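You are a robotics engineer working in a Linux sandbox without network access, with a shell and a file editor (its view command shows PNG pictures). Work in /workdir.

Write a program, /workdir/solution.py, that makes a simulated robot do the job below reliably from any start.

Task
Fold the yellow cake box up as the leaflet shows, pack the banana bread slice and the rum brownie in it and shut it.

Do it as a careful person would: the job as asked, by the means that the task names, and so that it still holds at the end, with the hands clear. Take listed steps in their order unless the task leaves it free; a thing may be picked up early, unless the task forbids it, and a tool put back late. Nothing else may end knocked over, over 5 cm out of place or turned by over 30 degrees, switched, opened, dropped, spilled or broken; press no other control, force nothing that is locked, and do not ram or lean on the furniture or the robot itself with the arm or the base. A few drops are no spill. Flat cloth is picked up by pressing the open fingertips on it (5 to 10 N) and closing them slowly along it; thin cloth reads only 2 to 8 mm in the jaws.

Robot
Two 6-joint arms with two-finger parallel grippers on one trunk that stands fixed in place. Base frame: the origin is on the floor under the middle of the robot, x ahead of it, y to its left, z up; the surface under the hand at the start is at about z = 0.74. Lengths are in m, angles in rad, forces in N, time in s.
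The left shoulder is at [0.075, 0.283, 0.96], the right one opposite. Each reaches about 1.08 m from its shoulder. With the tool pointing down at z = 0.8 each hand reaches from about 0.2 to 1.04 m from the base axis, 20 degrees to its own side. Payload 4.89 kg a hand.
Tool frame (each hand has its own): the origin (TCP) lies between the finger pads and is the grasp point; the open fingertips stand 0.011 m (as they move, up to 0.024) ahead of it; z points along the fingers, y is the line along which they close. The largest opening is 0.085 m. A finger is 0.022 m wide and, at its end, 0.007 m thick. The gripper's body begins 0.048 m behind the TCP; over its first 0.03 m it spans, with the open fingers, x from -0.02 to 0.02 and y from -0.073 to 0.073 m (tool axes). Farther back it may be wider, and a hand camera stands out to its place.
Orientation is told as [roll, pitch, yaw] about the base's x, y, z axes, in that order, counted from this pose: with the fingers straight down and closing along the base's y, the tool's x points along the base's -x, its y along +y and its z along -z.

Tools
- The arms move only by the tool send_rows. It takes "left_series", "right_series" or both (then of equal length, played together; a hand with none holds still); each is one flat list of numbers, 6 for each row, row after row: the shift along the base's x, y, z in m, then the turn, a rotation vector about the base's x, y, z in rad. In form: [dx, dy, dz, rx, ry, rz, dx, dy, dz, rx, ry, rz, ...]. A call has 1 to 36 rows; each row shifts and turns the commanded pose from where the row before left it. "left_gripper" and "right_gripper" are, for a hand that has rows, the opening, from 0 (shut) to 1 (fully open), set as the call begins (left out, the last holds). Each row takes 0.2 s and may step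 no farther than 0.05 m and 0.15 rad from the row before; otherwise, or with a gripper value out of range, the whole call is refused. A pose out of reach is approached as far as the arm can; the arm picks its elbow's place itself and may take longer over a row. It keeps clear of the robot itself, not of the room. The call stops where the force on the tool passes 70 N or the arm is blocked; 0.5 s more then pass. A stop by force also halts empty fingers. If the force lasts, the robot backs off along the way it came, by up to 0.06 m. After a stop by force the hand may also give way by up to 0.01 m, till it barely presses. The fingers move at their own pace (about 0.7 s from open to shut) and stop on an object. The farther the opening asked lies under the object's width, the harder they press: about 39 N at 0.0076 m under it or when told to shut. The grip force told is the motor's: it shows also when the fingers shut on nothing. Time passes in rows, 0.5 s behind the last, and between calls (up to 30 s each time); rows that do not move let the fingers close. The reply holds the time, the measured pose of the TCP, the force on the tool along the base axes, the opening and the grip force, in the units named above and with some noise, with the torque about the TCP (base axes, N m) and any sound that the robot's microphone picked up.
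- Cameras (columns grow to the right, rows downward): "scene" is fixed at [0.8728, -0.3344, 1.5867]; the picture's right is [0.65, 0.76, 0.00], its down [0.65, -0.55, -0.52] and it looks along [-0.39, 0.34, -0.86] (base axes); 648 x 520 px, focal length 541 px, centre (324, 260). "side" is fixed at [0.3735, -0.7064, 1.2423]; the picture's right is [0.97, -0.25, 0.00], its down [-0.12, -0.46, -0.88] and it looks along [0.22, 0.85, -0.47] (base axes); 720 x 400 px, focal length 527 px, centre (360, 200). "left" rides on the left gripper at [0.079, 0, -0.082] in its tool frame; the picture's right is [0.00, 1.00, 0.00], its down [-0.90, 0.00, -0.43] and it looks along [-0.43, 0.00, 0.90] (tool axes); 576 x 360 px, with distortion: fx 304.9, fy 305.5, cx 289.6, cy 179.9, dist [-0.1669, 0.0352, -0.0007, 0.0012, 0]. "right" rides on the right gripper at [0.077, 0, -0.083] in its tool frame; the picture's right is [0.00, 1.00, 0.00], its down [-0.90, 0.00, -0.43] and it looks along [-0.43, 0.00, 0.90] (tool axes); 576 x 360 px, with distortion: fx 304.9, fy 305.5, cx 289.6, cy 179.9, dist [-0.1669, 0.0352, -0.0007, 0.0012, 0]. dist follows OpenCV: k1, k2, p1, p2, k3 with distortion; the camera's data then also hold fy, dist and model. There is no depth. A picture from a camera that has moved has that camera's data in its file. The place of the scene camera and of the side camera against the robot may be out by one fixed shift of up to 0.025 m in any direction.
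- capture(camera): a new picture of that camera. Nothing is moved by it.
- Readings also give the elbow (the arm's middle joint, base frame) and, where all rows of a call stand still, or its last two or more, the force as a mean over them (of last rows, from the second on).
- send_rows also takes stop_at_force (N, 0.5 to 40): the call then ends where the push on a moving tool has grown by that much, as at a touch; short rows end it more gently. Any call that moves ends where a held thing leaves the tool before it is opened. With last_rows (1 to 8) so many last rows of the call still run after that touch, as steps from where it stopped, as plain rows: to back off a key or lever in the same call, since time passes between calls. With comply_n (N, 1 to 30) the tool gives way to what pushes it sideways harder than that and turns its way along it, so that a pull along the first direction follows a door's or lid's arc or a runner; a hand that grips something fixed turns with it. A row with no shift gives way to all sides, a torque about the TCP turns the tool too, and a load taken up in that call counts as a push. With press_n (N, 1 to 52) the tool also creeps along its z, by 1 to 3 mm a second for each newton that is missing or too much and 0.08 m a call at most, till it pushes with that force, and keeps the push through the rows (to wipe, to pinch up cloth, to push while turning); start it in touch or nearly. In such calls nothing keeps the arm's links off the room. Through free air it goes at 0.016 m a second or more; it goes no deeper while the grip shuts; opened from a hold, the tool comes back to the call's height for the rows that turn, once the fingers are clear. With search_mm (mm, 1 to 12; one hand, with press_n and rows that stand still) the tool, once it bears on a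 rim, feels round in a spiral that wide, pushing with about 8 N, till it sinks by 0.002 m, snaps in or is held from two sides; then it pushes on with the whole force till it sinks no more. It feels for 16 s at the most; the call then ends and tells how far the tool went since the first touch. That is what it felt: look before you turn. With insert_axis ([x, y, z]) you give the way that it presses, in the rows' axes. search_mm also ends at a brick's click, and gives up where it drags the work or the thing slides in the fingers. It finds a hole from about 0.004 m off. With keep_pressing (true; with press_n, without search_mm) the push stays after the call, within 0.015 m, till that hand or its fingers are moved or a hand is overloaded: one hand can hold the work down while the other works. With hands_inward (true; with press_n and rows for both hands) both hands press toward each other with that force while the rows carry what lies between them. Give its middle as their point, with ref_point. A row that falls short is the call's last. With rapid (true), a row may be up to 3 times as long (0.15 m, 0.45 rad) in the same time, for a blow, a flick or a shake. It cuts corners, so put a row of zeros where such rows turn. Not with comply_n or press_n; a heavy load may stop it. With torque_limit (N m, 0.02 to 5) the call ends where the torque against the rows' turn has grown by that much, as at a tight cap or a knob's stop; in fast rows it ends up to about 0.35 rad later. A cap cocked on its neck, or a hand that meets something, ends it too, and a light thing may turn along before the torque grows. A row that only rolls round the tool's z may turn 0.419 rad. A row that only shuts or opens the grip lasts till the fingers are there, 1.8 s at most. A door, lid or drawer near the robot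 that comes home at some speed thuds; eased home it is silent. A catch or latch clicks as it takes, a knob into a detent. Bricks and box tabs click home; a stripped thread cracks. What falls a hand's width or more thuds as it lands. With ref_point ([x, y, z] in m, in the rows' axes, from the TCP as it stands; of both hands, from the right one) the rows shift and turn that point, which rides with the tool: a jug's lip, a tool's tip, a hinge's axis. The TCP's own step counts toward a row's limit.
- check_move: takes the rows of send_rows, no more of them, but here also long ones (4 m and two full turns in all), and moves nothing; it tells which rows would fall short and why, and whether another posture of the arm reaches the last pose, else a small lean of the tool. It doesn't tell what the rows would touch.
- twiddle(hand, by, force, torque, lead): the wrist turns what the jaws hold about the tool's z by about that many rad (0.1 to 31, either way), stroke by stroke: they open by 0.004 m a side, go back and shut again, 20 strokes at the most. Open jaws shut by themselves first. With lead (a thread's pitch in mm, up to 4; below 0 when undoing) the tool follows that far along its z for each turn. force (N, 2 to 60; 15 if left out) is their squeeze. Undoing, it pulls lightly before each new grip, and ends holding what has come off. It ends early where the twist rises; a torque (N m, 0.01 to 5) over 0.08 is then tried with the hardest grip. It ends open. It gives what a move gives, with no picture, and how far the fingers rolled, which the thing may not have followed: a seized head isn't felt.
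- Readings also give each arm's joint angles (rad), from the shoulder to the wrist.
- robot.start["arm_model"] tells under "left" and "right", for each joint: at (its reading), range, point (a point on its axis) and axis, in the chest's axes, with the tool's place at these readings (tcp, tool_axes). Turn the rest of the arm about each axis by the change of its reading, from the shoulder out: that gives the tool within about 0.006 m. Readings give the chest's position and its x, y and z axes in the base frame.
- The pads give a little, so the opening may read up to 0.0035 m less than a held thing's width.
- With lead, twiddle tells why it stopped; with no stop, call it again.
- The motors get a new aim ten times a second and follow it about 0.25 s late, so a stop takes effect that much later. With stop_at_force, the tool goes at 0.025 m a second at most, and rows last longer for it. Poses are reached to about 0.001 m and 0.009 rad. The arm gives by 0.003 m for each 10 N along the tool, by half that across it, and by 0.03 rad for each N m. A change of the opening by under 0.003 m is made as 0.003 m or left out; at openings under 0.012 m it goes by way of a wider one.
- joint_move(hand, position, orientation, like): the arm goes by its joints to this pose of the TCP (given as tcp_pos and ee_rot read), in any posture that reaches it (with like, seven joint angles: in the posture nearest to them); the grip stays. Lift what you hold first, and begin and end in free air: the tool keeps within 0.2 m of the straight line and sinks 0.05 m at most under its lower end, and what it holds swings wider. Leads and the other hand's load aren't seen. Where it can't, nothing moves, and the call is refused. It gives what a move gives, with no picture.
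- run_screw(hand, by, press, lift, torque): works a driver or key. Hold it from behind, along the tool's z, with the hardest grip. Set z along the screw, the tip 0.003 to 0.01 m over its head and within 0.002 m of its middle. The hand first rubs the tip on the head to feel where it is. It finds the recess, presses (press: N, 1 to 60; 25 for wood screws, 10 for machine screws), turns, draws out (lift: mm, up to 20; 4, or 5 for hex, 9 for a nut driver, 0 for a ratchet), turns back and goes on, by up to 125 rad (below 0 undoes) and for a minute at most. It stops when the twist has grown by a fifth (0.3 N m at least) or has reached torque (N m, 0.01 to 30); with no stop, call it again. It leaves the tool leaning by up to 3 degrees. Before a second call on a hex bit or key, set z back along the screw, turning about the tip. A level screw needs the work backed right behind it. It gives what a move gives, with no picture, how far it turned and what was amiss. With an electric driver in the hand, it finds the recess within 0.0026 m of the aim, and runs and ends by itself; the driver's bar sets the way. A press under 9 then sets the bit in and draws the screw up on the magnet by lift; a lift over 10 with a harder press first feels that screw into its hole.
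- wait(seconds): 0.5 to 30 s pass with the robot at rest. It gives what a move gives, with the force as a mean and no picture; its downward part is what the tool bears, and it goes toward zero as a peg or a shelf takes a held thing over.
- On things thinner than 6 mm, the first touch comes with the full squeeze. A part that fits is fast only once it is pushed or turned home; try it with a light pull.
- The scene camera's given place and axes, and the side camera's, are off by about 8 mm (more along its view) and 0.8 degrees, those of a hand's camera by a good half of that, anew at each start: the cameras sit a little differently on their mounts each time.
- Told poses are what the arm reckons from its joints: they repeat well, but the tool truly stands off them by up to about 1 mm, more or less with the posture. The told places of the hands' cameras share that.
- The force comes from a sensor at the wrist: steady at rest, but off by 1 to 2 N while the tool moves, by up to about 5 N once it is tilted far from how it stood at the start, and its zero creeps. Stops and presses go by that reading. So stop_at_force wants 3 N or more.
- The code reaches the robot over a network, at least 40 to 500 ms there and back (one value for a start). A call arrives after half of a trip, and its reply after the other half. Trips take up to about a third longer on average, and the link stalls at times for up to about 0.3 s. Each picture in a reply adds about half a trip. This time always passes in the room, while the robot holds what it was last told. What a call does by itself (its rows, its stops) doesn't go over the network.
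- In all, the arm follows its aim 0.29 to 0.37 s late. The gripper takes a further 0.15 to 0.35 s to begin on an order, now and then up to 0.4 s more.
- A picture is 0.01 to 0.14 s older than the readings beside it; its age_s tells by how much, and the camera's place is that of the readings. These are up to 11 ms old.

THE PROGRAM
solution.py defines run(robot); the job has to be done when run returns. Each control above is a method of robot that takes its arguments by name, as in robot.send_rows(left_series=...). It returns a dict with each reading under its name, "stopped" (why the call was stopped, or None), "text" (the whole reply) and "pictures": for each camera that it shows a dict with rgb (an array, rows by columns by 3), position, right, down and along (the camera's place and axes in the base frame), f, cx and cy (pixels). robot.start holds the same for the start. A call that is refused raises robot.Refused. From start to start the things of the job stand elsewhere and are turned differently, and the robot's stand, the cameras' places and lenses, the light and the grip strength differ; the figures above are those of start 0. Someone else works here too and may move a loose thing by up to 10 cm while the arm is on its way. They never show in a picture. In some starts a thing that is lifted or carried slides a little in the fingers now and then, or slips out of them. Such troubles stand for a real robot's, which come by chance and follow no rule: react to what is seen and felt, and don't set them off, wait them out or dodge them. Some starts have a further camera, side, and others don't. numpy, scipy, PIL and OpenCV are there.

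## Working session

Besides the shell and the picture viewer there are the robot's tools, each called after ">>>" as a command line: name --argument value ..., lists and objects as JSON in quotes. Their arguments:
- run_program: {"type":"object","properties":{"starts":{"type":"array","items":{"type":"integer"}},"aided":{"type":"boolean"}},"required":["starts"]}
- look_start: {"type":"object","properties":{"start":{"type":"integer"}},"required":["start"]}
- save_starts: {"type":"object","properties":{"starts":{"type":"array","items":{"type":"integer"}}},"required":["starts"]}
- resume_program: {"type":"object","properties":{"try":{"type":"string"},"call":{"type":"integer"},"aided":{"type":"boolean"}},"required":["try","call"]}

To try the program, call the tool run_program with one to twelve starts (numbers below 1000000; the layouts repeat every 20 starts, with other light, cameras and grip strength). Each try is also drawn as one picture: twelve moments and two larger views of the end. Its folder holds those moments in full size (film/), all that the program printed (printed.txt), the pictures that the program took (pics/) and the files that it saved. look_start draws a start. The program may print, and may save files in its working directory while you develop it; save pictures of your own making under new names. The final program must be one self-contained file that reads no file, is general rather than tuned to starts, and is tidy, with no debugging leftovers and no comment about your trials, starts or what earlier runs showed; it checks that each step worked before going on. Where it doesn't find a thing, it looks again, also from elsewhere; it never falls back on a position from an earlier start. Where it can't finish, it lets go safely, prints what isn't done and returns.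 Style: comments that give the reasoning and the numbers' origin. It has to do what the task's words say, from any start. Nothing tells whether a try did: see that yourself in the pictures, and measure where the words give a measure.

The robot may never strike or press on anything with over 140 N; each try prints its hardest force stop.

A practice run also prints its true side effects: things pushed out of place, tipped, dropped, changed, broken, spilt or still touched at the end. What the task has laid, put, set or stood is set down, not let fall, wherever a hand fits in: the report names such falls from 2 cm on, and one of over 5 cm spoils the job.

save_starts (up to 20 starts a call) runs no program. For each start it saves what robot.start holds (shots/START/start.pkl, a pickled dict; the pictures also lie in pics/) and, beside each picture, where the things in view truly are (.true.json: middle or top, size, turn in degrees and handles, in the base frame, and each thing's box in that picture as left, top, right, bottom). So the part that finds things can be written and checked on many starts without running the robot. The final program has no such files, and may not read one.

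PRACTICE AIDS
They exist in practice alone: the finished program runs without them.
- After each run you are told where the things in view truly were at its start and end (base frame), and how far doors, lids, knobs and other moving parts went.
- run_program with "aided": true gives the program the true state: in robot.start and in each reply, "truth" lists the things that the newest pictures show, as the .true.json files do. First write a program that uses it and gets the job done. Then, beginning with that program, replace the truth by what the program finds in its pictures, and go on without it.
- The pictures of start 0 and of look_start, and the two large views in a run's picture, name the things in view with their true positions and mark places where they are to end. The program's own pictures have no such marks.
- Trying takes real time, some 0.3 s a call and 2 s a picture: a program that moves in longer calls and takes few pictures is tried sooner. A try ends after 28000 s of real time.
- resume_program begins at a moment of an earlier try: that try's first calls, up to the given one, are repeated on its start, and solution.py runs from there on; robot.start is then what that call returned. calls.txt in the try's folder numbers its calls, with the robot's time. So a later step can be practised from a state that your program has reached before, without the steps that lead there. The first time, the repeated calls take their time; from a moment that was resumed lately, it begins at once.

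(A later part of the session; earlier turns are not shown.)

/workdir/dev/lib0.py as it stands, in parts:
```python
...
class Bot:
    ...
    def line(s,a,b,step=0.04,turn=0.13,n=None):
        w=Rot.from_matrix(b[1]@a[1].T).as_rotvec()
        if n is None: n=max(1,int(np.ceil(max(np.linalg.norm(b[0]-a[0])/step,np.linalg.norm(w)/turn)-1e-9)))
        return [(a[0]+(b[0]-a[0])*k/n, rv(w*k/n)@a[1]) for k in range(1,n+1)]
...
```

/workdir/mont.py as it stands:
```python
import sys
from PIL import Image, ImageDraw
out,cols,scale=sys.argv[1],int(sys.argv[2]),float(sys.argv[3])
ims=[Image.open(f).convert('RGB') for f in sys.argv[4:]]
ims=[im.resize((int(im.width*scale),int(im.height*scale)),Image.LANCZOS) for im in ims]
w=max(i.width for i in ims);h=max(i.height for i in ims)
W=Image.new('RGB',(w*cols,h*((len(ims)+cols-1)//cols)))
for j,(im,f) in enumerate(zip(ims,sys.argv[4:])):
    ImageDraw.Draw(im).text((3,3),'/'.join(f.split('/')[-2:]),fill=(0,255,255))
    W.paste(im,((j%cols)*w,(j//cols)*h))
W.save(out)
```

>>> run_program --starts '[0]' --aided true

```text
start 0: the program ran to its end; ended at 123 s after 35 calls; force stops 0; side effects: cake box is still touched; picture: runs/007_start0/film.png
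truly, at the start (base frame, m): yellow cake box middle [0.49, 0.001, 0.741], turned -91.0 degrees; banana bread slice middle [0.57, 0.23, 0.757], turned 39.0 degrees; yellow cake box inside top [0.491, 0.001, 0.743], turned -91.0 degrees; rum brownie middle [0.587, -0.26, 0.758], turned -175.0 degrees; white cake board middle [0.587, -0.26, 0.744], turned -179.0 degrees; yellow cake box right side middle [0.488, -0.108, 0.741], turned to 0.0 degrees (shut 90.0, open 0.0); green cake board middle [0.57, 0.23, 0.744], turned 43.0 degrees; yellow cake box right back ear middle [0.582, -0.109, 0.741], turned to 0.0 degrees (shut 90.0, open 0.0); yellow cake box right front ear middle [0.392, -0.106, 0.741], turned to -0.0 degrees (shut 90.0, open 0.0); yellow cake box right lid wing middle [0.674, -0.1, 0.741], turned to 0.0 degrees (shut 90.0, open 0.0); green pop stick middle [0.798, 0.66, 0.8], turned -90.0 degrees; yellow cake box left lid wing middle [0.677, 0.098, 0.741], turned to 0.0 degrees (shut 90.0, open 0.0); yellow cake box left back ear middle [0.585, 0.109, 0.741], turned to 0.0 degrees (shut 90.0, open 0.0); yellow cake box back wall middle [0.584, 0.0, 0.741], turned to -0.0 degrees (shut 90.0, open 0.0); yellow cake box front wall middle [0.395, 0.002, 0.741], turned to -0.0 degrees (shut 90.0, open 0.0); yellow cake box wall top middle [0.369, 0.003, 0.741], turned to -0.0 degrees (shut 90.0, open 0.0)
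truly, at the end (base frame, m): yellow cake box middle [0.491, 0.016, 0.741], turned -91.0 degrees; banana bread slice middle [0.57, 0.238, 0.757], turned 38.0 degrees; yellow cake box inside top [0.493, 0.016, 0.743], turned -91.0 degrees; rum brownie middle [0.587, -0.26, 0.758], turned -175.0 degrees; yellow cake box right side middle [0.49, -0.092, 0.748], turned to 17.5 degrees (shut 90.0, open 0.0); yellow cake box left side middle [0.493, 0.125, 0.742], turned to 1.2 degrees (shut 90.0, open 0.0); yellow cake box front wall middle [0.397, 0.018, 0.742], turned to 0.0 degrees (shut 90.0, open 0.0); yellow cake box right front ear middle [0.393, -0.09, 0.748], turned to -0.0 degrees (shut 90.0, open 0.0); yellow cake box back wall middle [0.586, 0.015, 0.742], turned to 0.1 degrees (shut 90.0, open 0.0); yellow cake box wall top middle [0.371, 0.018, 0.742], turned to -0.0 degrees (shut 90.0, open 0.0); yellow cake box left back ear middle [0.587, 0.124, 0.742], turned to 0.0 degrees (shut 90.0, open 0.0); yellow cake box left front ear middle [0.396, 0.127, 0.742], turned to 0.0 degrees (shut 90.0, open 0.0); yellow cake box right back ear middle [0.583, -0.093, 0.748], turned to -0.0 degrees (shut 90.0, open 0.0); yellow cake box inner wall middle [0.346, 0.019, 0.742], turned to 0.0 degrees (shut 90.0, open 0.0); white cake board middle [0.587, -0.26, 0.744], turned -179.0 degrees; yellow cake box lid middle [0.675, 0.013, 0.742], turned to -0.1 degrees (shut 90.0, open 0.0)
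truly, parts that move: yellow cake box right side turns from 90 (shut) to 0 (open) degrees: 0 at the start, 0 to 39.1 on the way, 17.5 at the end; yellow cake box right back ear turns from 90 (shut) to 0 (open) degrees: 0 at the start, 0 to 0 on the way, -0 at the end; yellow cake box right front ear turns from 90 (shut) to 0 (open) degrees: -0 at the start, -0 to -0 on the way, -0 at the end; yellow cake box right lid wing turns from 90 (shut) to 0 (open) degrees: 0 at the start, 0 to 0 on the way, 0 at the end; yellow cake box left lid wing turns from 90 (shut) to 0 (open) degrees: 0 at the start, 0 to 0.3 on the way, 0.3 at the end; yellow cake box left back ear turns from 90 (shut) to 0 (open) degrees: 0 at the start, 0 to 0 on the way, 0 at the end; yellow cake box back wall turns from 90 (shut) to 0 (open) degrees: -0 at the start, -0 to 0.3 on the way, 0.1 at the end; yellow cake box front wall turns from 90 (shut) to 0 (open) degrees: -0 at the start, -0 to -0 on the way, 0 at the end
.6    4.9] B [  16.2 -130.8   -0. ] F [-0.4  6.  -0.3] rad 6.0 tan 0.3 [0.49, 0.001, 0.741] 0
yaw RS 5.0 A [ -39.9 -133.3    5. ] B [  16.4 -130.7   -0.1] F [ 2.1  6.7 -1. ] rad 6.7 tan -0.5 [0.49, 0.002, 0.741] 0
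arc12 RS 8.0 A [ -40.3 -132.4    7.4] B [  16.2 -130.3    4.7] F [0.5 2.7 1.6] rad 2.4 tan 1.9 [0.49, 0.002, 0.741] 0
arc18 RS 12.6 A [ -39.6 -130.6    9.8] B [  17.  -129.1    8.4] F [0.7 7.  2.2] rad 6.3 tan 3.6 [0.49, 0.002, 0.741] 0
arc25 RS 19.5 A [ -39.  -127.7   13.7] B [  17.6 -127.2   13.7] F [ 1.4 10.   0.5] rad 9.3 tan 3.8 [0.491, 0.002, 0.741] 0
arc35 RS 27.9 A [ -39.1 -124.2   19.7] B [  17.5 -124.    19.7] F [ 1.6 16.9 -3.4] rad 16.5 tan 4.9 [0.491, 0.003, 0.741] 0
arc45 RS 39.1 A [ -39.  -119.1   26.7] B [  17.6 -119.    26.8] F [ 1.6 19.8 -9.7] rad 21.5 tan 4.9 [0.491, 0.003, 0.741] 0
rel RS 17.2 A [ -38.9 -132.4    6.5] B [  17.7 -132.2    6.5] F [ 0.8 -0.1 -0.4] rad -0.0 tan -0.4 [0.491, 0.003, 0.741] 0
60 RS 38.6 A [ -39.8 -105.5   27.7] B [  16.8 -105.5   27.8] F [0.9 4.5 0.9] rad 3.0 tan 3.5 [0.491, 0.016, 0.743] 1
rel RS 17.5 A [ -40.2 -135.3   19.9] B [  16.4 -135.3   20. ] F [ 1.1  0.4 -0.9] rad 0.7 tan -0.8 [0.491, 0.016, 0.741] 0
90 RS 17.5 A [-40.8 -88.7  35.9] B [ 15.8 -88.7  35.6] F [ 0.2  0.9 -0.7] rad 1.1 tan -0.4 [0.491, 0.016, 0.741] 0
rel RS 17.5 A [ -41.5 -135.    20.4] B [  15.1 -135.1   20.4] F [ 0.3 -0.  -0.8] rad 0.2 tan -0.8 [0.491, 0.016, 0.741] 0
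105 RS 17.5 A [-41.8 -79.7  34.9] B [ 14.8 -79.7  34.8] F [0.9 0.6 0. ] rad 0.6 tan 0.2 [0.491, 0.016, 0.741] 0
rel RS 17.5 A [ -42.5 -136.1   20.6] B [  14.1 -136.2   20.8] F [ 1.1  0.2 -0.6] rad 0.3 tan -0.5 [0.491, 0.016, 0.741] 0
120 RS 17.5 A [-43.4 -71.7  32.7] B [ 13.2 -71.8  32.7] F [ 0.6  0.3 -0.4] rad 0.4 tan -0.3 [0.491, 0.016, 0.741] 0
rel RS 17.5 A [ -43.9 -135.9   20.7] B [  12.7 -136.    20.9] F [ 0.3  0.1 -0.2] rad 0.2 tan -0.2 [0.491, 0.016, 0.741] 0
135 RS 17.5 A [-44.3 -65.7  27.6] B [ 12.3 -65.8  27.7] F [ 0.1 -0.2 -1.2] rad 0.1 tan -1.2 [0.491, 0.016, 0.741] 0
rel RS 17.5 A [ -45.4 -137.    20.7] B [  11.2 -137.1   21.2] F [ 0.6  0.1 -0.5] rad 0.2 tan -0.4 [0.491, 0.016, 0.741] 0
wait RS 17.5 A [ -45.4 -137.    20.8] B [  11.2 -137.1   21.3] F [ 0.7  0.1 -0.5] rad 0.2 tan -0.4 [0.491, 0.016, 0.741] 0
wait RS 17.5 A [ -45.4 -137.    20.8] B [  11.2 -137.1   21.3] F [ 0.7  0.1 -0.4] rad 0.2 tan -0.4 [0.491, 0.016, 0.741] 0
wait RS 17.5 A [ -45.4 -137.    20.8] B [  11.2 -137.1   21.3] F [ 0.7  0.  -0.4] rad 0.2 tan -0.4 [0.491, 0.016, 0.741] 0
```

```bash
cd /workdir; R=runs/007_start0; head -14 $R/printed.txt | cut -c1-200; python3 mont.py v/a.png 2 1 $R/s120.png $R/s1.png
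```

```text
frame [0.4896 0.0011 0.74  ] -0.7171668349229052
[1 3s] over l tip=(-0.8 30.3 119.9) e=(-0.9 0.2 -0.1) r=0.01 F=(0.3 0.2 1.2) op=0.0/32
[1 3s] over r tip=(-11.7 -153.0 116.2) e=(0.9 -0.2 -0.8) r=0.00 F=(-0.5 0.9 0.2) op=50.4/0
[2 5s] near l tip=(-0.4 30.5 15.2) e=(-0.4 0.5 0.2) r=0.00 F=(0.6 -0.4 0.8) op=0.0/31
[2 5s] near r tip=(-12.5 -151.4 8.7) e=(0.0 -0.6 -0.3) r=0.00 F=(0.0 0.5 -0.8) op=50.4/0
[3 8s] hold l tip=(-0.7 30.4 7.0) e=(-0.7 0.5 9.9) r=0.00 F=(-5.7 0.9 27.4) op=0.0/29
[4 10s] down r tip=(-12.6 -151.1 -2.1) e=(-0.1 -0.3 0.6) r=0.00 F=(-0.2 1.0 0.3) op=50.4/0
push RS -0.0 A [ -40.2 -131.     0.9] B [  16.3 -134.6    0.8] F [ 0.5  6.8 -3.2] rad 6.8 tan -3.2 [0.49, 0.001, 0.741] 0
roll RS 5.3 A [ -40.4 -130.6    5. ] B [  15.9 -134.1    0.1] F [0.7 5.9 1.2] rad 5.8 tan 1.7 [0.49, 0.001, 0.741] 0
yaw RS 5.0 A [ -40.2 -130.6    4.9] B [  16.2 -130.8   -0. ] F [-0.4  6.  -0.3] rad 6.0 tan 0.3 [0.49, 0.001, 0.741] 0
yaw RS 5.0 A [ -39.9 -133.3    5. ] B [  16.4 -130.7   -0.1] F [ 2.1  6.7 -1. ] rad 6.7 tan -0.5 [0.49, 0.002, 0.741] 0
arc12 RS 8.0 A [ -40.3 -132.4    7.4] B [  16.2 -130.3    4.7] F [0.5 2.7 1.6] rad 2.4 tan 1.9 [0.49, 0.002, 0.741] 0
arc18 RS 12.6 A [ -39.6 -130.6    9.8] B [  17.  -129.1    8.4] F [0.7 7.  2.2] rad 6.3 tan 3.6 [0.49, 0.002, 0.741] 0
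arc25 RS 19.5 A [ -39.  -127.7   13.7] B [  17.6 -127.2   13.7] F [ 1.4 10.   0.5] rad 9.3 tan 3.8 [0.491, 0.002, 0.741] 0
```

View /workdir/v/a.png

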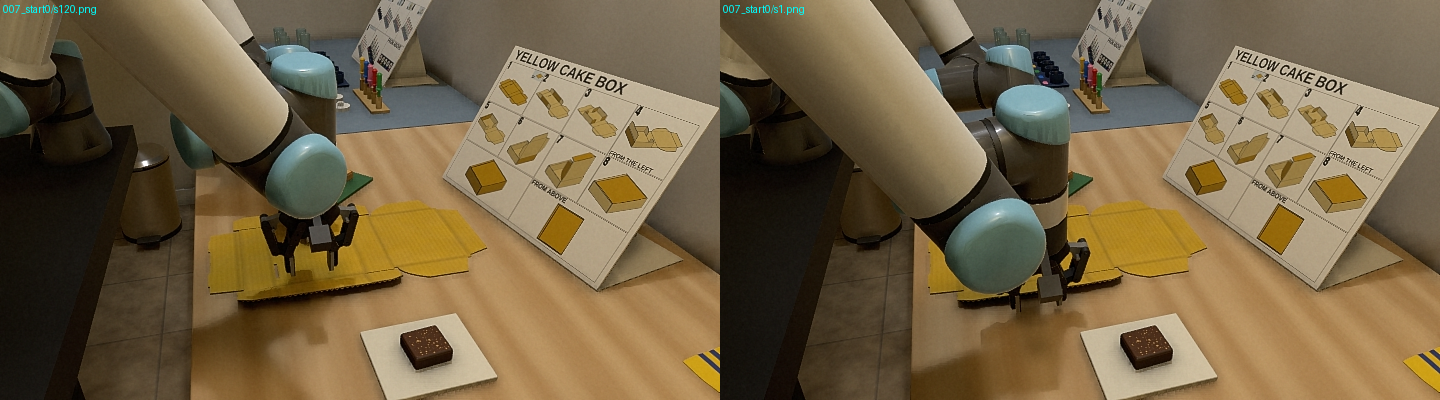

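```bash
cd /workdir; cat > lay.py <<'E'
import json,pickle,numpy as np,cv2
OUT=np.array([(-168,0),(-165,82),(-117,83.5),(-117,88),(-126,89),(-126,120),(-104,130.5),(-68,132),(68,132),(97,130.5),(119,120),(119,89),(122,82),(160,120),(230,120),(243,82),(250,76),(286,66),(286,0)])/1000
OUT=np.r_[OUT,OUT[::-1]*[1,-1]]
W=np.full((4*400,5*390,3),255,np.uint8)
for i in range(20):
    T={}
    for c in ['scene','right','left','side']:
        for t in json.load(open(f'shots/{i}/pics/000_{c}.true.json'))['things']: T[t['name']]=t
    b=T['yellow cake box']; c=np.array(b['centre'][:2]); a=np.radians(b['yaw']+90)
    R=lambda a:np.array([[np.cos(a),-np.sin(a)],[np.sin(a),np.cos(a)]])
    im=W[(i//5)*400:(i//5+1)*400,(i%5)*390:(i%5+1)*390]
    px=lambda P:np.round(np.c_[195-P[:,1]*420,270-P[:,0]*420]).astype(np.int32)
    cv2.polylines(im,[px(OUT)],True,(0,150,200),1); s=f'{i} yaw {np.degrees(a):.0f}'
    for n in ['white cake board','green cake board','banana bread slice','rum brownie','box leaflet']:
        if n not in T: continue
        t=T[n]; q=np.array([(1,1),(1,-1),(-1,-1),(-1,1)])*np.array(t['size'][:2])/2
        P=(q@R(np.radians(t['yaw'])).T+t['centre'][:2]-c)@R(a)
        cv2.polylines(im,[px(P)],True,(0,0,0),1)
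        if 'board' in n:
            D=np.concatenate([np.linspace(P[k],P[(k+1)%4],100) for k in range(4)])
            g=[(abs(D[(abs(D[:,0]-x)<0.012),1]).min()-0.132)*1000 if (abs(D[:,0]-x)<0.012).any() else 999 for x in (-0.06,-0.03,0,0.03,0.06)]
            s+=f' {n[:5]} {np.round(g).astype(int)}'
    print(s); cv2.putText(im,str(i),(5,20),0,0.7,(0,0,255))
    cv2.line(im,*[tuple(p) for p in px((np.array([[0.25,0.2],[0.25,-0.2]])-c)@R(a))],(200,200,200))
cv2.imwrite('v/a.png',W)
E
python3 lay.py
```

```text
0 yaw -1 white [999 999 999  69  68] green [999 999  64  34   7]
1 yaw 11 white [999 999  89  34  40] green [999 999 999  98  61]
2 yaw 17 white [ 87  59  46  70 103] green [999 168 144 121 100]
3 yaw 4 white [999  90  60  30   0] green [999 999 171 157 143]
4 yaw 26 white [ 56  40  32  73 130] green [999 999 999  99  51]
5 yaw -9 white [999 999 999 128 118] green [60 39 20 10 44]
6 yaw 30 white [117 111 166 999 999] green [999 999 999 999 999]
7 yaw 3 white [122 108  95  82  73] green [999 999 999  93  84]
8 yaw -6 white [81 19 11 26 41] green [170 188 206 999 999]
9 yaw 18 white [ 75  95 999 999 999] green [999 999 999  67  55]
10 yaw -22 white [999 999 999 136 108] green [ 60  60 999 999 999]
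11 yaw 18 white [48 55 65 75 85] green [999 999 999 999 999]
12 yaw -14 white [999  54  28  32  35] green [121 156 999 999 999]
13 yaw 32 white [ 23  40 999 999 999] green [999 999 999 999 999]
14 yaw 3 white [ 10  20  30  39 999] green [999 135 105  73  60]
15 yaw 5 white [21 13  6  2 90] green [999 999  87  83  79]
16 yaw 5 white [13 15 24 32 41] green [999 999  46  38  29]
17 yaw 35 white [999 999 999 999 999] green [999 999 999 999 999]
18 yaw 32 white [999 999 999 999 999] green [999 999 999 999 999]
19 yaw -17 white [999 999  41  41  40] green [107 117 999 999 999]
```

View /workdir/v/a.png

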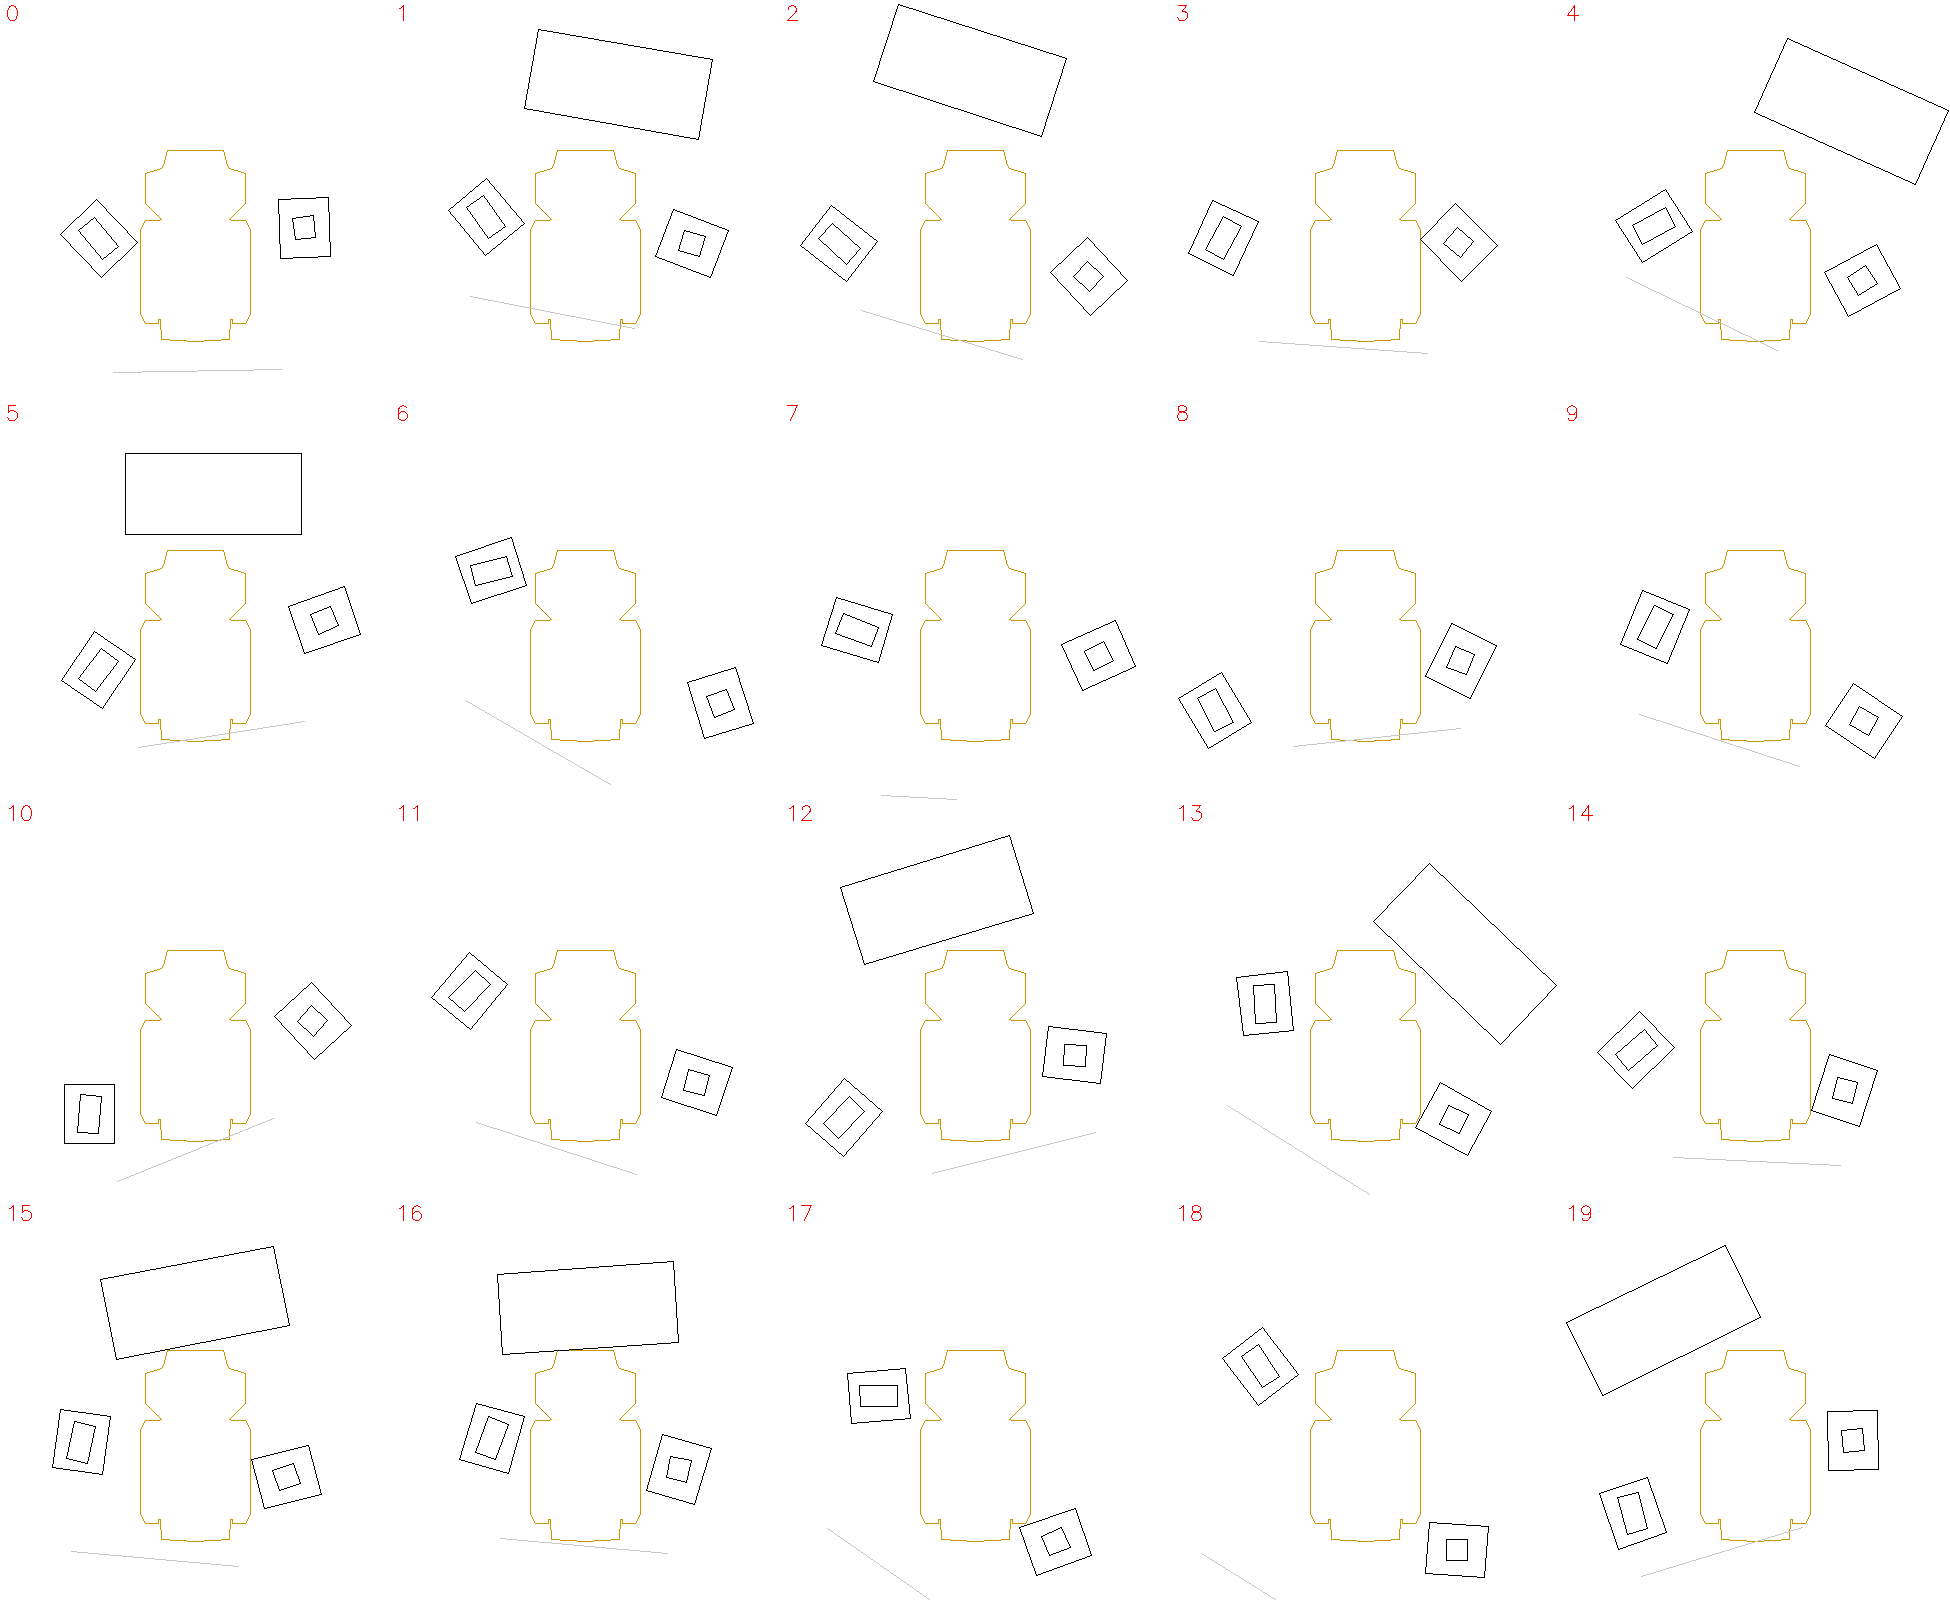

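```bash
cd /workdir; cat > dev/lib1.py <<'E'
import numpy as np, cv2, pickle, json
from scipy.spatial.transform import Rotation as Rot
np.set_printoptions(precision=1, suppress=True, linewidth=180)
R0 = np.diag([-1.0, 1.0, -1.0])
D=np.radians
def rpy(r,p,y): return Rot.from_euler('xyz',[r,p,y]).as_matrix() @ R0
def rv(v): return Rot.from_rotvec(v).as_matrix()
def Rz(a): return rv([0,0,D(a)])
def Ry(a): return rv([0,D(a),0])
def Rx(a): return rv([D(a),0,0])
def cs(a): return np.cos(D(a)),np.sin(D(a))
V=lambda *a: np.array(a,float)
H=('left','right')
def ztip(w): return 24-56.85+np.sqrt(57.15**2-(w/2-5.9)**2)
def P(point,R,off):
    "box-frame pose (mm) that puts tool point off at point"
    return V(*point)-R@V(*off),R
class Bot:
    def __init__(s, robot):
        s.r=robot; s.last=robot.start; s.n=0; s.quiet=False
        s.cmd={h:s.pose(h) for h in H}; s.F0={h:np.zeros(3) for h in H}
        s.c=V(0,0,740); s.B=np.eye(3)
    def pose(s,h): return np.array(s.last[h+'_tcp_pos'],float)*1000, rpy(*s.last[h+'_ee_rot'])
    def force(s,h): return s.B.T@np.array(s.last.get(h+'_mean force',s.last[h+'_ft_force']),float)
    def W(s,q): return s.c+s.B@q[0], s.B@q[1]
    def here(s,h):
        p,R=s.pose(h); return s.B.T@(p-s.c), s.B.T@R
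    def tip(s,h,off=None):
        p,R=s.here(h); return p+R@V(*(off or (0,0,ztip(s.last[h+'_opening']*1000))))
    def line(s,a,b,step,turn,n=None):
        w=Rot.from_matrix(b[1]@a[1].T).as_rotvec()
        if n is None: n=max(1,int(np.ceil(max(np.linalg.norm(b[0]-a[0])/step,np.linalg.norm(w)/D(turn))-1e-9)))
        return [(a[0]+(b[0]-a[0])*k/n, rv(w*k/n)@a[1]) for k in range(1,n+1)]
    def go(s,step=40,turn=8,grip=None,tag='',hold=0,kw={},**t):
        t={h:[s.W(q) for q in (v if isinstance(v,list) else [v])] for h,v in t.items()}
        for h in t:
            if np.linalg.norm(s.pose(h)[0]-s.cmd[h][0])<1.3 and np.linalg.norm(s.force(h))<3.5: s.cmd[h]=s.pose(h)
        m=max(len(v) for v in t.values()); paths={h:[] for h in t}; cur=dict(s.cmd)
        for k in range(m):
            tg={h:v[min(k,len(v)-1)] for h,v in t.items()}
            n=max(len(s.line(cur[h],tg[h],step,turn)) for h in t)
            for h in t: paths[h]+=s.line(cur[h],tg[h],step,turn,n=n); cur[h]=tg[h]
        for h in t: paths[h]+=[paths[h][-1]]*hold
        n=max(len(v) for v in paths.values())
        for i in range(0,n,36):
            a={}; new={}
            for h,v in paths.items():
                p,R=s.cmd[h]; rows=[]
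                for q,Q in v[i:i+36]:
                    rows+=list((q-p)/1000)+list(Rot.from_matrix(Q@R.T).as_rotvec()); p,R=q,Q
                a[h+'_series']=[float(x) for x in rows]; new[h]=(p,R)
                if grip and h in grip and i==0: a[h+'_gripper']=float(np.clip(grip[h]/85,0,1))
            s.last=s.r.send_rows(**a,**kw); s.n+=1
            s.cmd.update(new)
            if s.last['stopped'] or i+36>=n: s.show(tag,list(paths))
            if s.last['stopped']:
                for h in paths: s.cmd[h]=s.pose(h)
                return False
        return True
    def show(s,tag,hs):
        L=s.last
        snd=[ln for ln in L['text'].split('\n') if ln.split(':')[0] not in L and ln.strip() or 'sound' in ln or 'heard' in ln]
        if not tag and not L['stopped'] and not snd: return
        f=lambda v,d=1:'('+' '.join(f'{x:.{d}f}' for x in v)+')'
        o=f"[{s.n}] {tag}"
        for h in hs:
            p,R=s.pose(h)
            o+=f" {h[0]} tip={f(s.tip(h),0)} e={f(s.B.T@(p-s.cmd[h][0]))} F={f(s.force(h))} op={L[h+'_opening']*1000:.0f}/{L[h+'_grip_force']:.0f}"
        print(o+(f" STOP {L['stopped'][:70]}" if L['stopped'] else '')+' | '+s.angles(),*[x[:100] for x in snd])
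    def snap(s,cam,name=None):
        r=s.r.capture(camera=cam); s.n+=1; s.last=r
        p=r['pictures'][cam]
        if name:
            cv2.imwrite(name+'.png',p['rgb'][:,:,::-1]); pickle.dump(p,open(name+'.pkl','wb'))
        return p
    def tr(s,name):
        for t in s.last['truth']:
            if t['name']==name: return t
    def angles(s):
        o=[]
        if not hasattr(s,'seen'): s.seen={}
        for t in s.last.get('truth',[]):
            if 'now' in t:
                k=''.join(w[0] for w in t['name'].split()[3:]).upper()+('d' if t['name'].endswith(' lid') else '')
                if abs(t['now']-s.seen.get(k,0))>0.9: o.append(k+f"={t['now']:.0f}"); s.seen[k]=t['now']
            if t['name']=='yellow cake box':
                q=s.B.T@(V(*t['centre'])*1000-s.c)-[0,0,1.5]; ya=(t['yaw']+90-np.degrees(s.a)+180)%360-180
                if np.abs(q).max()>1.4 or abs(ya)>1 or t['tilt']: o.append(f"box={q.round(0)},{ya:.0f},{t['tilt']}")
        return ' '.join(sorted(o))
    def frame(s):
        T=s.last['truth']; b=[t for t in T if t['name']=='yellow cake box'][0]
        a=D(b['yaw']+90); c=V(*b['centre'])*1000
        loc={'right side':(0,-86.5),'left side':(0,86.5),'back wall':(71.6,0),'front wall':(-71.5,0)}
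        flat={'right back ear':(93.7,-108.8),'left back ear':(93.7,108.8),'right lid wing':(186.1,-99),'left lid wing':(186.1,99),'lid':(183.4,0),'lid flap':(267.7,0),'left side':(0,109.2),'right side':(0,-109.2)}
        A=[(0,0)];Q=[c[:2]]
        for t in T:
            n=t['name'][16:]
            if n in loc: A.append(loc[n]); Q.append(V(*t['pivot'][:2])*1000)
            if n in flat and abs(t['now'])<0.6 and abs(t['centre'][2]-0.7415)<0.0011: A.append(flat[n]); Q.append(V(*t['centre'][:2])*1000)
        if len(A)>3:
            za=np.array(A)@[1,1j]; zb=np.array(Q)@[1,1j]; a=np.angle(np.sum((zb-zb.mean())*np.conj(za-za.mean()))); t=zb.mean()-np.exp(1j*a)*za.mean(); c=V(t.real,t.imag,0)
        s.c=V(c[0],c[1],740); s.B=rv([0,0,a]); s.a=a
        print('frame',s.c,round(np.degrees(a),2))

OUTC=np.diag([1.,-1,-1])   # tool x along the local 'out'
SG={'left':1,'right':-1}
def hold_pose(h,x,y,z,lean=25,head=None):
    F=Rz(90*SG[h] if head is None else head)
    return P((x,y,z),F@Ry(lean)@OUTC,(11,0,24))
def hold(b,h,x,y,lean=25,head=None,depth=8):
    b.go(**{h:[hold_pose(h,x,y,90,lean,head),hold_pose(h,x,y,12,lean,head)]},grip={h:0})
    b.go(**{h:hold_pose(h,x,y,3-depth,lean,head)},step=3,hold=3,tag='hold')
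def raise_path(head,hinge,L,w,at,end,lead=1,over=3.5,lift=6,z0=0.3,amax=20,hend=11):
    F=Rz(head); O=V(*hinge); zt=ztip(w); s=w/2+3.3
    A=(-11,-lead*s,zt); Bf=(-11,lead*s,zt)
    ori=lambda al,ro,ya:F@Ry(al)@Rx(lead*ro)@Rz(lead*ya)@OUTC
    pt=lambda o,a,z:O+F@V(o,a,z)
    yaw=np.degrees(np.arcsin((over+1)/(2*s))); roll=np.degrees(np.arcsin(lift/(2*s)))
    a,bb=at+lead*s,at-lead*s
    near=P(pt(L+3,a,z0),ori(0,0,yaw),A)
    push=P(pt(L-over,a,z0),ori(0,0,yaw),A)
    up=P(pt(L-over-0.3,a,z0+lift),ori(0,roll,yaw),A)
    both=P(pt(L-over-0.3,a,z0+lift),ori(0,roll,0),A)
    swap=P(pt(L-over-0.3,bb,z0),ori(0,roll,-yaw*0.8),Bf)
    arc=[]
    t0=np.degrees(np.arcsin((lift-1)/L))
    for th in np.r_[np.arange(t0+2,30,3),np.arange(31,end,5),end]:
        c,sn=cs(th); k=np.clip((th-t0)/20,0,1)
        h=np.interp(th+amax,[55,85],[lift-1,hend]); ov=np.interp(th,[15,45],[over,0])
        al=min(amax,np.degrees(np.arcsin(np.clip((L*sn-h)/24,0,1))))*np.interp(th,[90,110],[1,0.3])
        C=V((L-ov)*c+1.5*sn,1.5+(L-ov)*sn-1.5*c)
        f=V(*cs(max(90-al,th)))
        q=C-h*f
        arc.append(P(pt(q[0],bb,max(q[1],z0)),ori(al,roll*(1-k),-yaw*0.8*(1-np.clip((th-t0-10)/15,0,1))),Bf))
    return near,[push],[up],[both,swap],arc
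def up(q,dz): return q[0]+[0,0,dz],q[1]
def fold_side(b,h,at,end=113):
    sg=SG[h]; w=50
    near,push,lift,swap,arc=raise_path(90*sg,(0,86.5*sg,0),45.5,w,at*-sg,end)
    b.go(**{h:[up(near,100),up(near,10)]},grip={h:w})
    b.go(**{h:near},step=3,hold=3,tag='near')
    b.go(**{h:push},step=2,hold=3,tag='push')
    b.go(**{h:lift},step=1.5,turn=2,hold=3,tag='lift')
    b.go(**{h:swap},step=1.5,turn=2,hold=3,tag='swap')
    for i in range(0,len(arc),5): b.go(**{h:arc[i:i+5]},step=4,turn=4,hold=3,tag='arc')
    return arc
E
cat > dev/e3.py <<'E'
def run(robot):
    b=Bot(robot); b.frame(); b.snap('side')
    b.go(right=P((0,-150,120),Rz(-90)@OUTC,(0,0,24)),left=hold_pose('left',0,40,120),grip={'left':0,'right':50})
    hold(b,'left',0,40)
    arc=fold_side(b,'right',0,100)
    b.go(right=arc[-8:][::-1],step=5,hold=3,tag='rel')
    for e in (110,120):
        arc=raise_path(-90,(0,-86.5,0),45.5,50,0,e)[-1]
        b.go(right=arc[-6:],step=5,hold=3,tag=f'to {e}')
        b.go(right=arc[-8:][::-1],step=5,hold=3,tag='rel')
    b.snap('side','s1')
E
cat dev/lib1.py dev/e3.py > solution.py
```

```text
(no output)
```

>>> run_program --starts '[7]' --aided true

```text
start 7: the program crashed; ended at 0 s after 1 calls; force stops 0; side effects: none; picture: runs/008_start7/film.png
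truly, at the start (base frame, m): yellow cake box middle [0.56, -0.007, 0.741], turned -87.0 degrees; banana bread slice middle [0.641, 0.279, 0.757], turned -108.0 degrees; yellow cake box inside top [0.562, -0.006, 0.743], turned -87.0 degrees; rum brownie middle [0.61, -0.298, 0.758], turned 121.0 degrees; white cake board middle [0.61, -0.298, 0.744], turned 117.0 degrees; yellow cake box right back ear middle [0.659, -0.111, 0.741], turned to 0.0 degrees (shut 90.0, open 0.0); yellow cake box right side middle [0.566, -0.116, 0.741], turned to 0.0 degrees (shut 90.0, open 0.0); yellow cake box right lid wing middle [0.751, -0.096, 0.741], turned to 0.0 degrees (shut 90.0, open 0.0); yellow cake box right front ear middle [0.469, -0.12, 0.741], turned to -0.0 degrees (shut 90.0, open 0.0); yellow cake box left side middle [0.555, 0.102, 0.741], turned to 0.0 degrees (shut 90.0, open 0.0); yellow cake box left front ear middle [0.458, 0.098, 0.741], turned to -0.0 degrees (shut 90.0, open 0.0); yellow cake box left back ear middle [0.649, 0.107, 0.741], turned to 0.0 degrees (shut 90.0, open 0.0); green cake board middle [0.641, 0.279, 0.744], turned -104.0 degrees; yellow cake box back wall middle [0.655, -0.002, 0.741], turned to -0.0 degrees (shut 90.0, open 0.0); yellow cake box front wall middle [0.466, -0.011, 0.741], turned to -0.0 degrees (shut 90.0, open 0.0); yellow cake box lid middle [0.743, 0.002, 0.741], turned to 0.0 degrees (shut 90.0, open 0.0)
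truly, at the end (base frame, m): yellow cake box middle [0.56, -0.007, 0.741], turned -87.0 degrees; banana bread slice middle [0.641, 0.279, 0.757], turned -108.0 degrees; yellow cake box inside top [0.562, -0.006, 0.743], turned -87.0 degrees; rum brownie middle [0.61, -0.298, 0.758], turned 121.0 degrees; white cake board middle [0.61, -0.298, 0.744], turned 117.0 degrees; yellow cake box right back ear middle [0.659, -0.111, 0.741], turned to 0.0 degrees (shut 90.0, open 0.0); yellow cake box right side middle [0.566, -0.116, 0.741], turned to 0.0 degrees (shut 90.0, open 0.0); yellow cake box right lid wing middle [0.751, -0.096, 0.741], turned to 0.0 degrees (shut 90.0, open 0.0); yellow cake box right front ear middle [0.469, -0.12, 0.741], turned to -0.0 degrees (shut 90.0, open 0.0); yellow cake box left side middle [0.555, 0.102, 0.741], turned to 0.0 degrees (shut 90.0, open 0.0); yellow cake box left front ear middle [0.458, 0.098, 0.741], turned to -0.0 degrees (shut 90.0, open 0.0); yellow cake box left back ear middle [0.649, 0.107, 0.741], turned to 0.0 degrees (shut 90.0, open 0.0); green cake board middle [0.641, 0.279, 0.744], turned -104.0 degrees; yellow cake box back wall middle [0.655, -0.002, 0.741], turned to -0.0 degrees (shut 90.0, open 0.0); yellow cake box front wall middle [0.466, -0.011, 0.741], turned to -0.0 degrees (shut 90.0, open 0.0); yellow cake box lid middle [0.743, 0.002, 0.741], turned to 0.0 degrees (shut 90.0, open 0.0)
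truly, parts that move: yellow cake box right back ear turns from 90 (shut) to 0 (open) degrees: 0 at the start, 0 to 0 on the way, 0 at the end; yellow cake box right side turns from 90 (shut) to 0 (open) degrees: 0 at the start, 0 to 0 on the way, 0 at the end; yellow cake box right lid wing turns from 90 (shut) to 0 (open) degrees: 0 at the start, 0 to 0 on the way, 0 at the end; yellow cake box right front ear turns from 90 (shut) to 0 (open) degrees: -0 at the start, -0 to -0 on the way, -0 at the end; yellow cake box left side turns from 90 (shut) to 0 (open) degrees: 0 at the start, 0 to 0 on the way, 0 at the end; yellow cake box left front ear turns from 90 (shut) to 0 (open) degrees: -0 at the start, -0 to -0 on the way, -0 at the end; yellow cake box left back ear turns from 90 (shut) to 0 (open) degrees: 0 at the start, 0 to 0 on the way, 0 at the end; yellow cake box back wall turns from 90 (shut) to 0 (open) degrees: -0 at the start, -0 to -0 on the way, -0 at the end
frame [560.3  -6.7 740. ] 2.82
Traceback (most recent call last):
  File "solution.py", line 149, in run
    b.go(right=P((0,-150,120),Rz(-90)@OUTC,(0,0,24)),left=hold_pose('left',0,40,120),grip={'left':0,'right':50})
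    ~~~~^^^^^^^^^^^^^^^^^^^^^^^^^^^^^^^^^^^^^^^^^^^^^^^^^^^^^^^^^^^^^^^^^^^^^^^^^^^^^^^^^^^^^^^^^^^^^^^^^^^^^^^^
  File "solution.py", line 37, in go
    if np.linalg.norm(s.pose(h)[0]-s.cmd[h][0])<1.3 and np.linalg.norm(s.force(h))<3.5: s.cmd[h]=s.pose(h)
                      ~~~~~~^^^
  File "solution.py", line 23, in pose
    def pose(s,h): return np.array(s.last[h+'_tcp_pos'],float)*1000, rpy(*s.last[h+'_ee_rot'])
                                   ~~~~~~^^^^^^^^^^^^^^
KeyError: 'right_tcp_pos'
```

```bash
cd /workdir; sed -i "s/s.n+=1; s.last=r$/s.n+=1; s.last={**s.last,'truth':r.get('truth',[])}/" dev/lib1.py; cat dev/lib1.py dev/e3.py > solution.py
```

```text
(no output)
```

>>> run_program --starts '[7]' --aided true

```text
start 7: the program ran to its end; ended at 45 s after 20 calls; force stops 0; side effects: cake box is still touched; picture: runs/009_start7/film.png
truly, at the start (base frame, m): yellow cake box middle [0.56, -0.007, 0.741], turned -87.0 degrees; banana bread slice middle [0.641, 0.279, 0.757], turned -108.0 degrees; yellow cake box inside top [0.562, -0.006, 0.743], turned -87.0 degrees; rum brownie middle [0.61, -0.298, 0.758], turned 121.0 degrees; white cake board middle [0.61, -0.298, 0.744], turned 117.0 degrees; yellow cake box right back ear middle [0.659, -0.111, 0.741], turned to 0.0 degrees (shut 90.0, open 0.0); yellow cake box right side middle [0.566, -0.116, 0.741], turned to 0.0 degrees (shut 90.0, open 0.0); yellow cake box right lid wing middle [0.751, -0.096, 0.741], turned to 0.0 degrees (shut 90.0, open 0.0); yellow cake box right front ear middle [0.469, -0.12, 0.741], turned to -0.0 degrees (shut 90.0, open 0.0); yellow cake box left side middle [0.555, 0.102, 0.741], turned to 0.0 degrees (shut 90.0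, open 0.0); yellow cake box left front ear middle [0.458, 0.098, 0.741], turned to -0.0 degrees (shut 90.0, open 0.0); yellow cake box left back ear middle [0.649, 0.107, 0.741], turned to 0.0 degrees (shut 90.0, open 0.0); green cake board middle [0.641, 0.279, 0.744], turned -104.0 degrees; yellow cake box back wall middle [0.655, -0.002, 0.741], turned to -0.0 degrees (shut 90.0, open 0.0); yellow cake box front wall middle [0.466, -0.011, 0.741], turned to -0.0 degrees (shut 90.0, open 0.0); yellow cake box lid middle [0.743, 0.002, 0.741], turned to 0.0 degrees (shut 90.0, open 0.0)
truly, at the end (base frame, m): yellow cake box middle [0.561, -0.005, 0.741], turned -88.0 degrees; banana bread slice middle [0.641, 0.279, 0.757], turned -108.0 degrees; yellow cake box inside top [0.563, -0.005, 0.743], turned -88.0 degrees; rum brownie middle [0.61, -0.298, 0.758], turned 121.0 degrees; yellow cake box right side middle [0.566, -0.114, 0.744], turned to 5.1 degrees (shut 90.0, open 0.0); yellow cake box left side middle [0.557, 0.104, 0.742], turned to 0.0 degrees (shut 90.0, open 0.0); yellow cake box back wall middle [0.655, -0.001, 0.741], turned to 0.0 degrees (shut 90.0, open 0.0); yellow cake box right back ear middle [0.659, -0.11, 0.743], turned to 0.0 degrees (shut 90.0, open 0.0); yellow cake box front wall middle [0.467, -0.009, 0.742], turned to 0.0 degrees (shut 90.0, open 0.0); yellow cake box right front ear middle [0.469, -0.118, 0.743], turned to 0.0 degrees (shut 90.0, open 0.0); yellow cake box left back ear middle [0.65, 0.108, 0.742], turned to 0.0 degrees (shut 90.0, open 0.0); yellow cake box left front ear middle [0.46, 0.1, 0.742], turned to 0.0 degrees (shut 90.0, open 0.0); yellow cake box wall top middle [0.441, -0.01, 0.742], turned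 to -0.0 degrees (shut 90.0, open 0.0); yellow cake box inner wall middle [0.416, -0.011, 0.742], turned to -0.0 degrees (shut 90.0, open 0.0); yellow cake box lid middle [0.744, 0.002, 0.742], turned to -0.0 degrees (shut 90.0, open 0.0); yellow cake box right lid wing middle [0.751, -0.096, 0.742], turned to 0.0 degrees (shut 90.0, open 0.0)
truly, parts that move: yellow cake box right back ear turns from 90 (shut) to 0 (open) degrees: 0 at the start, 0 to 0 on the way, 0 at the end; yellow cake box right side turns from 90 (shut) to 0 (open) degrees: 0 at the start, 0 to 11.8 on the way, 5.1 at the end; yellow cake box right lid wing turns from 90 (shut) to 0 (open) degrees: 0 at the start, 0 to 0 on the way, 0 at the end; yellow cake box right front ear turns from 90 (shut) to 0 (open) degrees: -0 at the start, -0 to -0 on the way, 0 at the end; yellow cake box left side turns from 90 (shut) to 0 (open) degrees: 0 at the start, 0 to 0 on the way, 0 at the end; yellow cake box left front ear turns from 90 (shut) to 0 (open) degrees: -0 at the start, -0 to -0 on the way, 0 at the end; yellow cake box left back ear turns from 90 (shut) to 0 (open) degrees: 0 at the start, 0 to 0 on the way, 0 at the end; yellow cake box back wall turns from 90 (shut) to 0 (open) degrees: -0 at the start, -0 to -0 on the way, 0 at the end
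frame [560.3  -6.7 740. ] 2.82
[4] hold l tip=(0 30 7) e=(0.3 -0.4 7.3) F=(-4.6 0.2 16.5) op=0/23 | 
[6] near r tip=(1 -149 1) e=(-0.0 -0.4 0.4) F=(0.2 -0.4 0.9) op=50/0 | 
[7] push r tip=(1 -144 1) e=(0.4 -2.5 0.5) F=(0.1 -7.0 3.0) op=50/0 | 
[8] lift r tip=(1 -142 3) e=(-0.3 -0.5 -0.1) F=(1.5 -1.7 -0.3) op=50/0 | 
[9] swap r tip=(-1 -143 4) e=(0.3 -2.2 0.3) F=(1.5 -7.6 -0.7) op=50/0 | 
[10] arc r tip=(-1 -140 6) e=(0.0 -2.5 -0.6) F=(1.0 -9.1 -2.9) op=50/0 | RS=12 box=[ 1.  2. -0.],-1,0
[11] arc r tip=(0 -132 18) e=(0.1 -0.1 0.4) F=(1.4 -2.0 -1.2) op=50/0 | RS=5 box=[ 1.  2. -0.],-1,0
[12] arc r tip=(-1 -117 27) e=(-0.4 0.1 -0.3) F=(1.6 -1.5 -0.7) op=50/0 | box=[ 1.  2. -0.],-1,0
[13] arc r tip=(1 -101 32) e=(0.7 0.1 0.0) F=(1.2 -0.6 -0.9) op=50/0 | box=[ 1.  2. -0.],-1,0
[14] arc r tip=(0 -93 34) e=(0.0 -0.1 0.3) F=(1.2 -1.2 -0.5) op=50/0 | box=[ 1.  2. -0.],-1,0
[15] rel r tip=(-0 -113 28) e=(-0.1 -0.1 -0.2) F=(1.3 0.4 -0.9) op=50/0 | box=[ 1.  2. -0.],-1,0
[16] to 110 r tip=(0 -87 33) e=(-0.0 0.0 0.0) F=(0.9 -1.4 -0.2) op=50/0 | box=[ 1.  2. -0.],-1,0
[17] rel r tip=(-0 -106 31) e=(-0.1 0.4 -0.2) F=(1.2 -0.7 -0.1) op=50/0 | box=[ 1.  2. -0.],-1,0
[18] to 120 r tip=(-0 -82 31) e=(-0.3 -0.1 0.0) F=(0.9 -0.5 0.3) op=50/0 | box=[ 1.  2. -0.],-1,0
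[19] rel r tip=(-0 -101 32) e=(-0.2 -0.0 0.0) F=(1.5 -0.6 -0.6) op=50/0 | box=[ 1.  2. -0.],-1,0
```

```bash
cd /workdir; cat > dev/e4.py <<'E'
def run(robot):
    b=Bot(robot); b.a=0; b.c=V(450,0,740)
    cam=(77,0,-83)
    RR=Rx(64.5)@Rz(90)@R0
    b.go(right=P((0,-100,290),RR,cam),left=P((0,200,300),R0,(0,0,0)))
    # left hand horizontal-ish, fingertips hanging in front of the right camera
    for k,(ya,w) in enumerate([(0,0),(-90,0),(-90,20),(-45,20)]):
        b.go(left=P((0,-15,300),Rx(-20)@Rz(ya)@R0,(0,0,24)),grip={'left':w},hold=4,tag='x'); b.snap('right',f'f{k}')
E
cat dev/lib1.py dev/e4.py > solution.py
```

```text
(no output)
```

```bash
cd /workdir; python3 -c "
from PIL import Image
R='runs/002_start1/'
a=Image.open(R+'hand5.png').crop((272,80,332,170)).resize((600,900),Image.BICUBIC)
b=Image.open(R+'hand4.png').crop((272,80,332,170)).resize((600,900),Image.BICUBIC)
c=Image.open(R+'blank2.png').crop((120,220,220,360)).resize((643,900),Image.BICUBIC)
W=Image.new('RGB',(1843,900)); W.paste(a,(0,0)); W.paste(b,(600,0)); W.paste(c,(1200,0)); W=W.point(lambda v:int(255*(v/255)**0.5)); W.save('v/a.png')"
```

```text
(no output)
```

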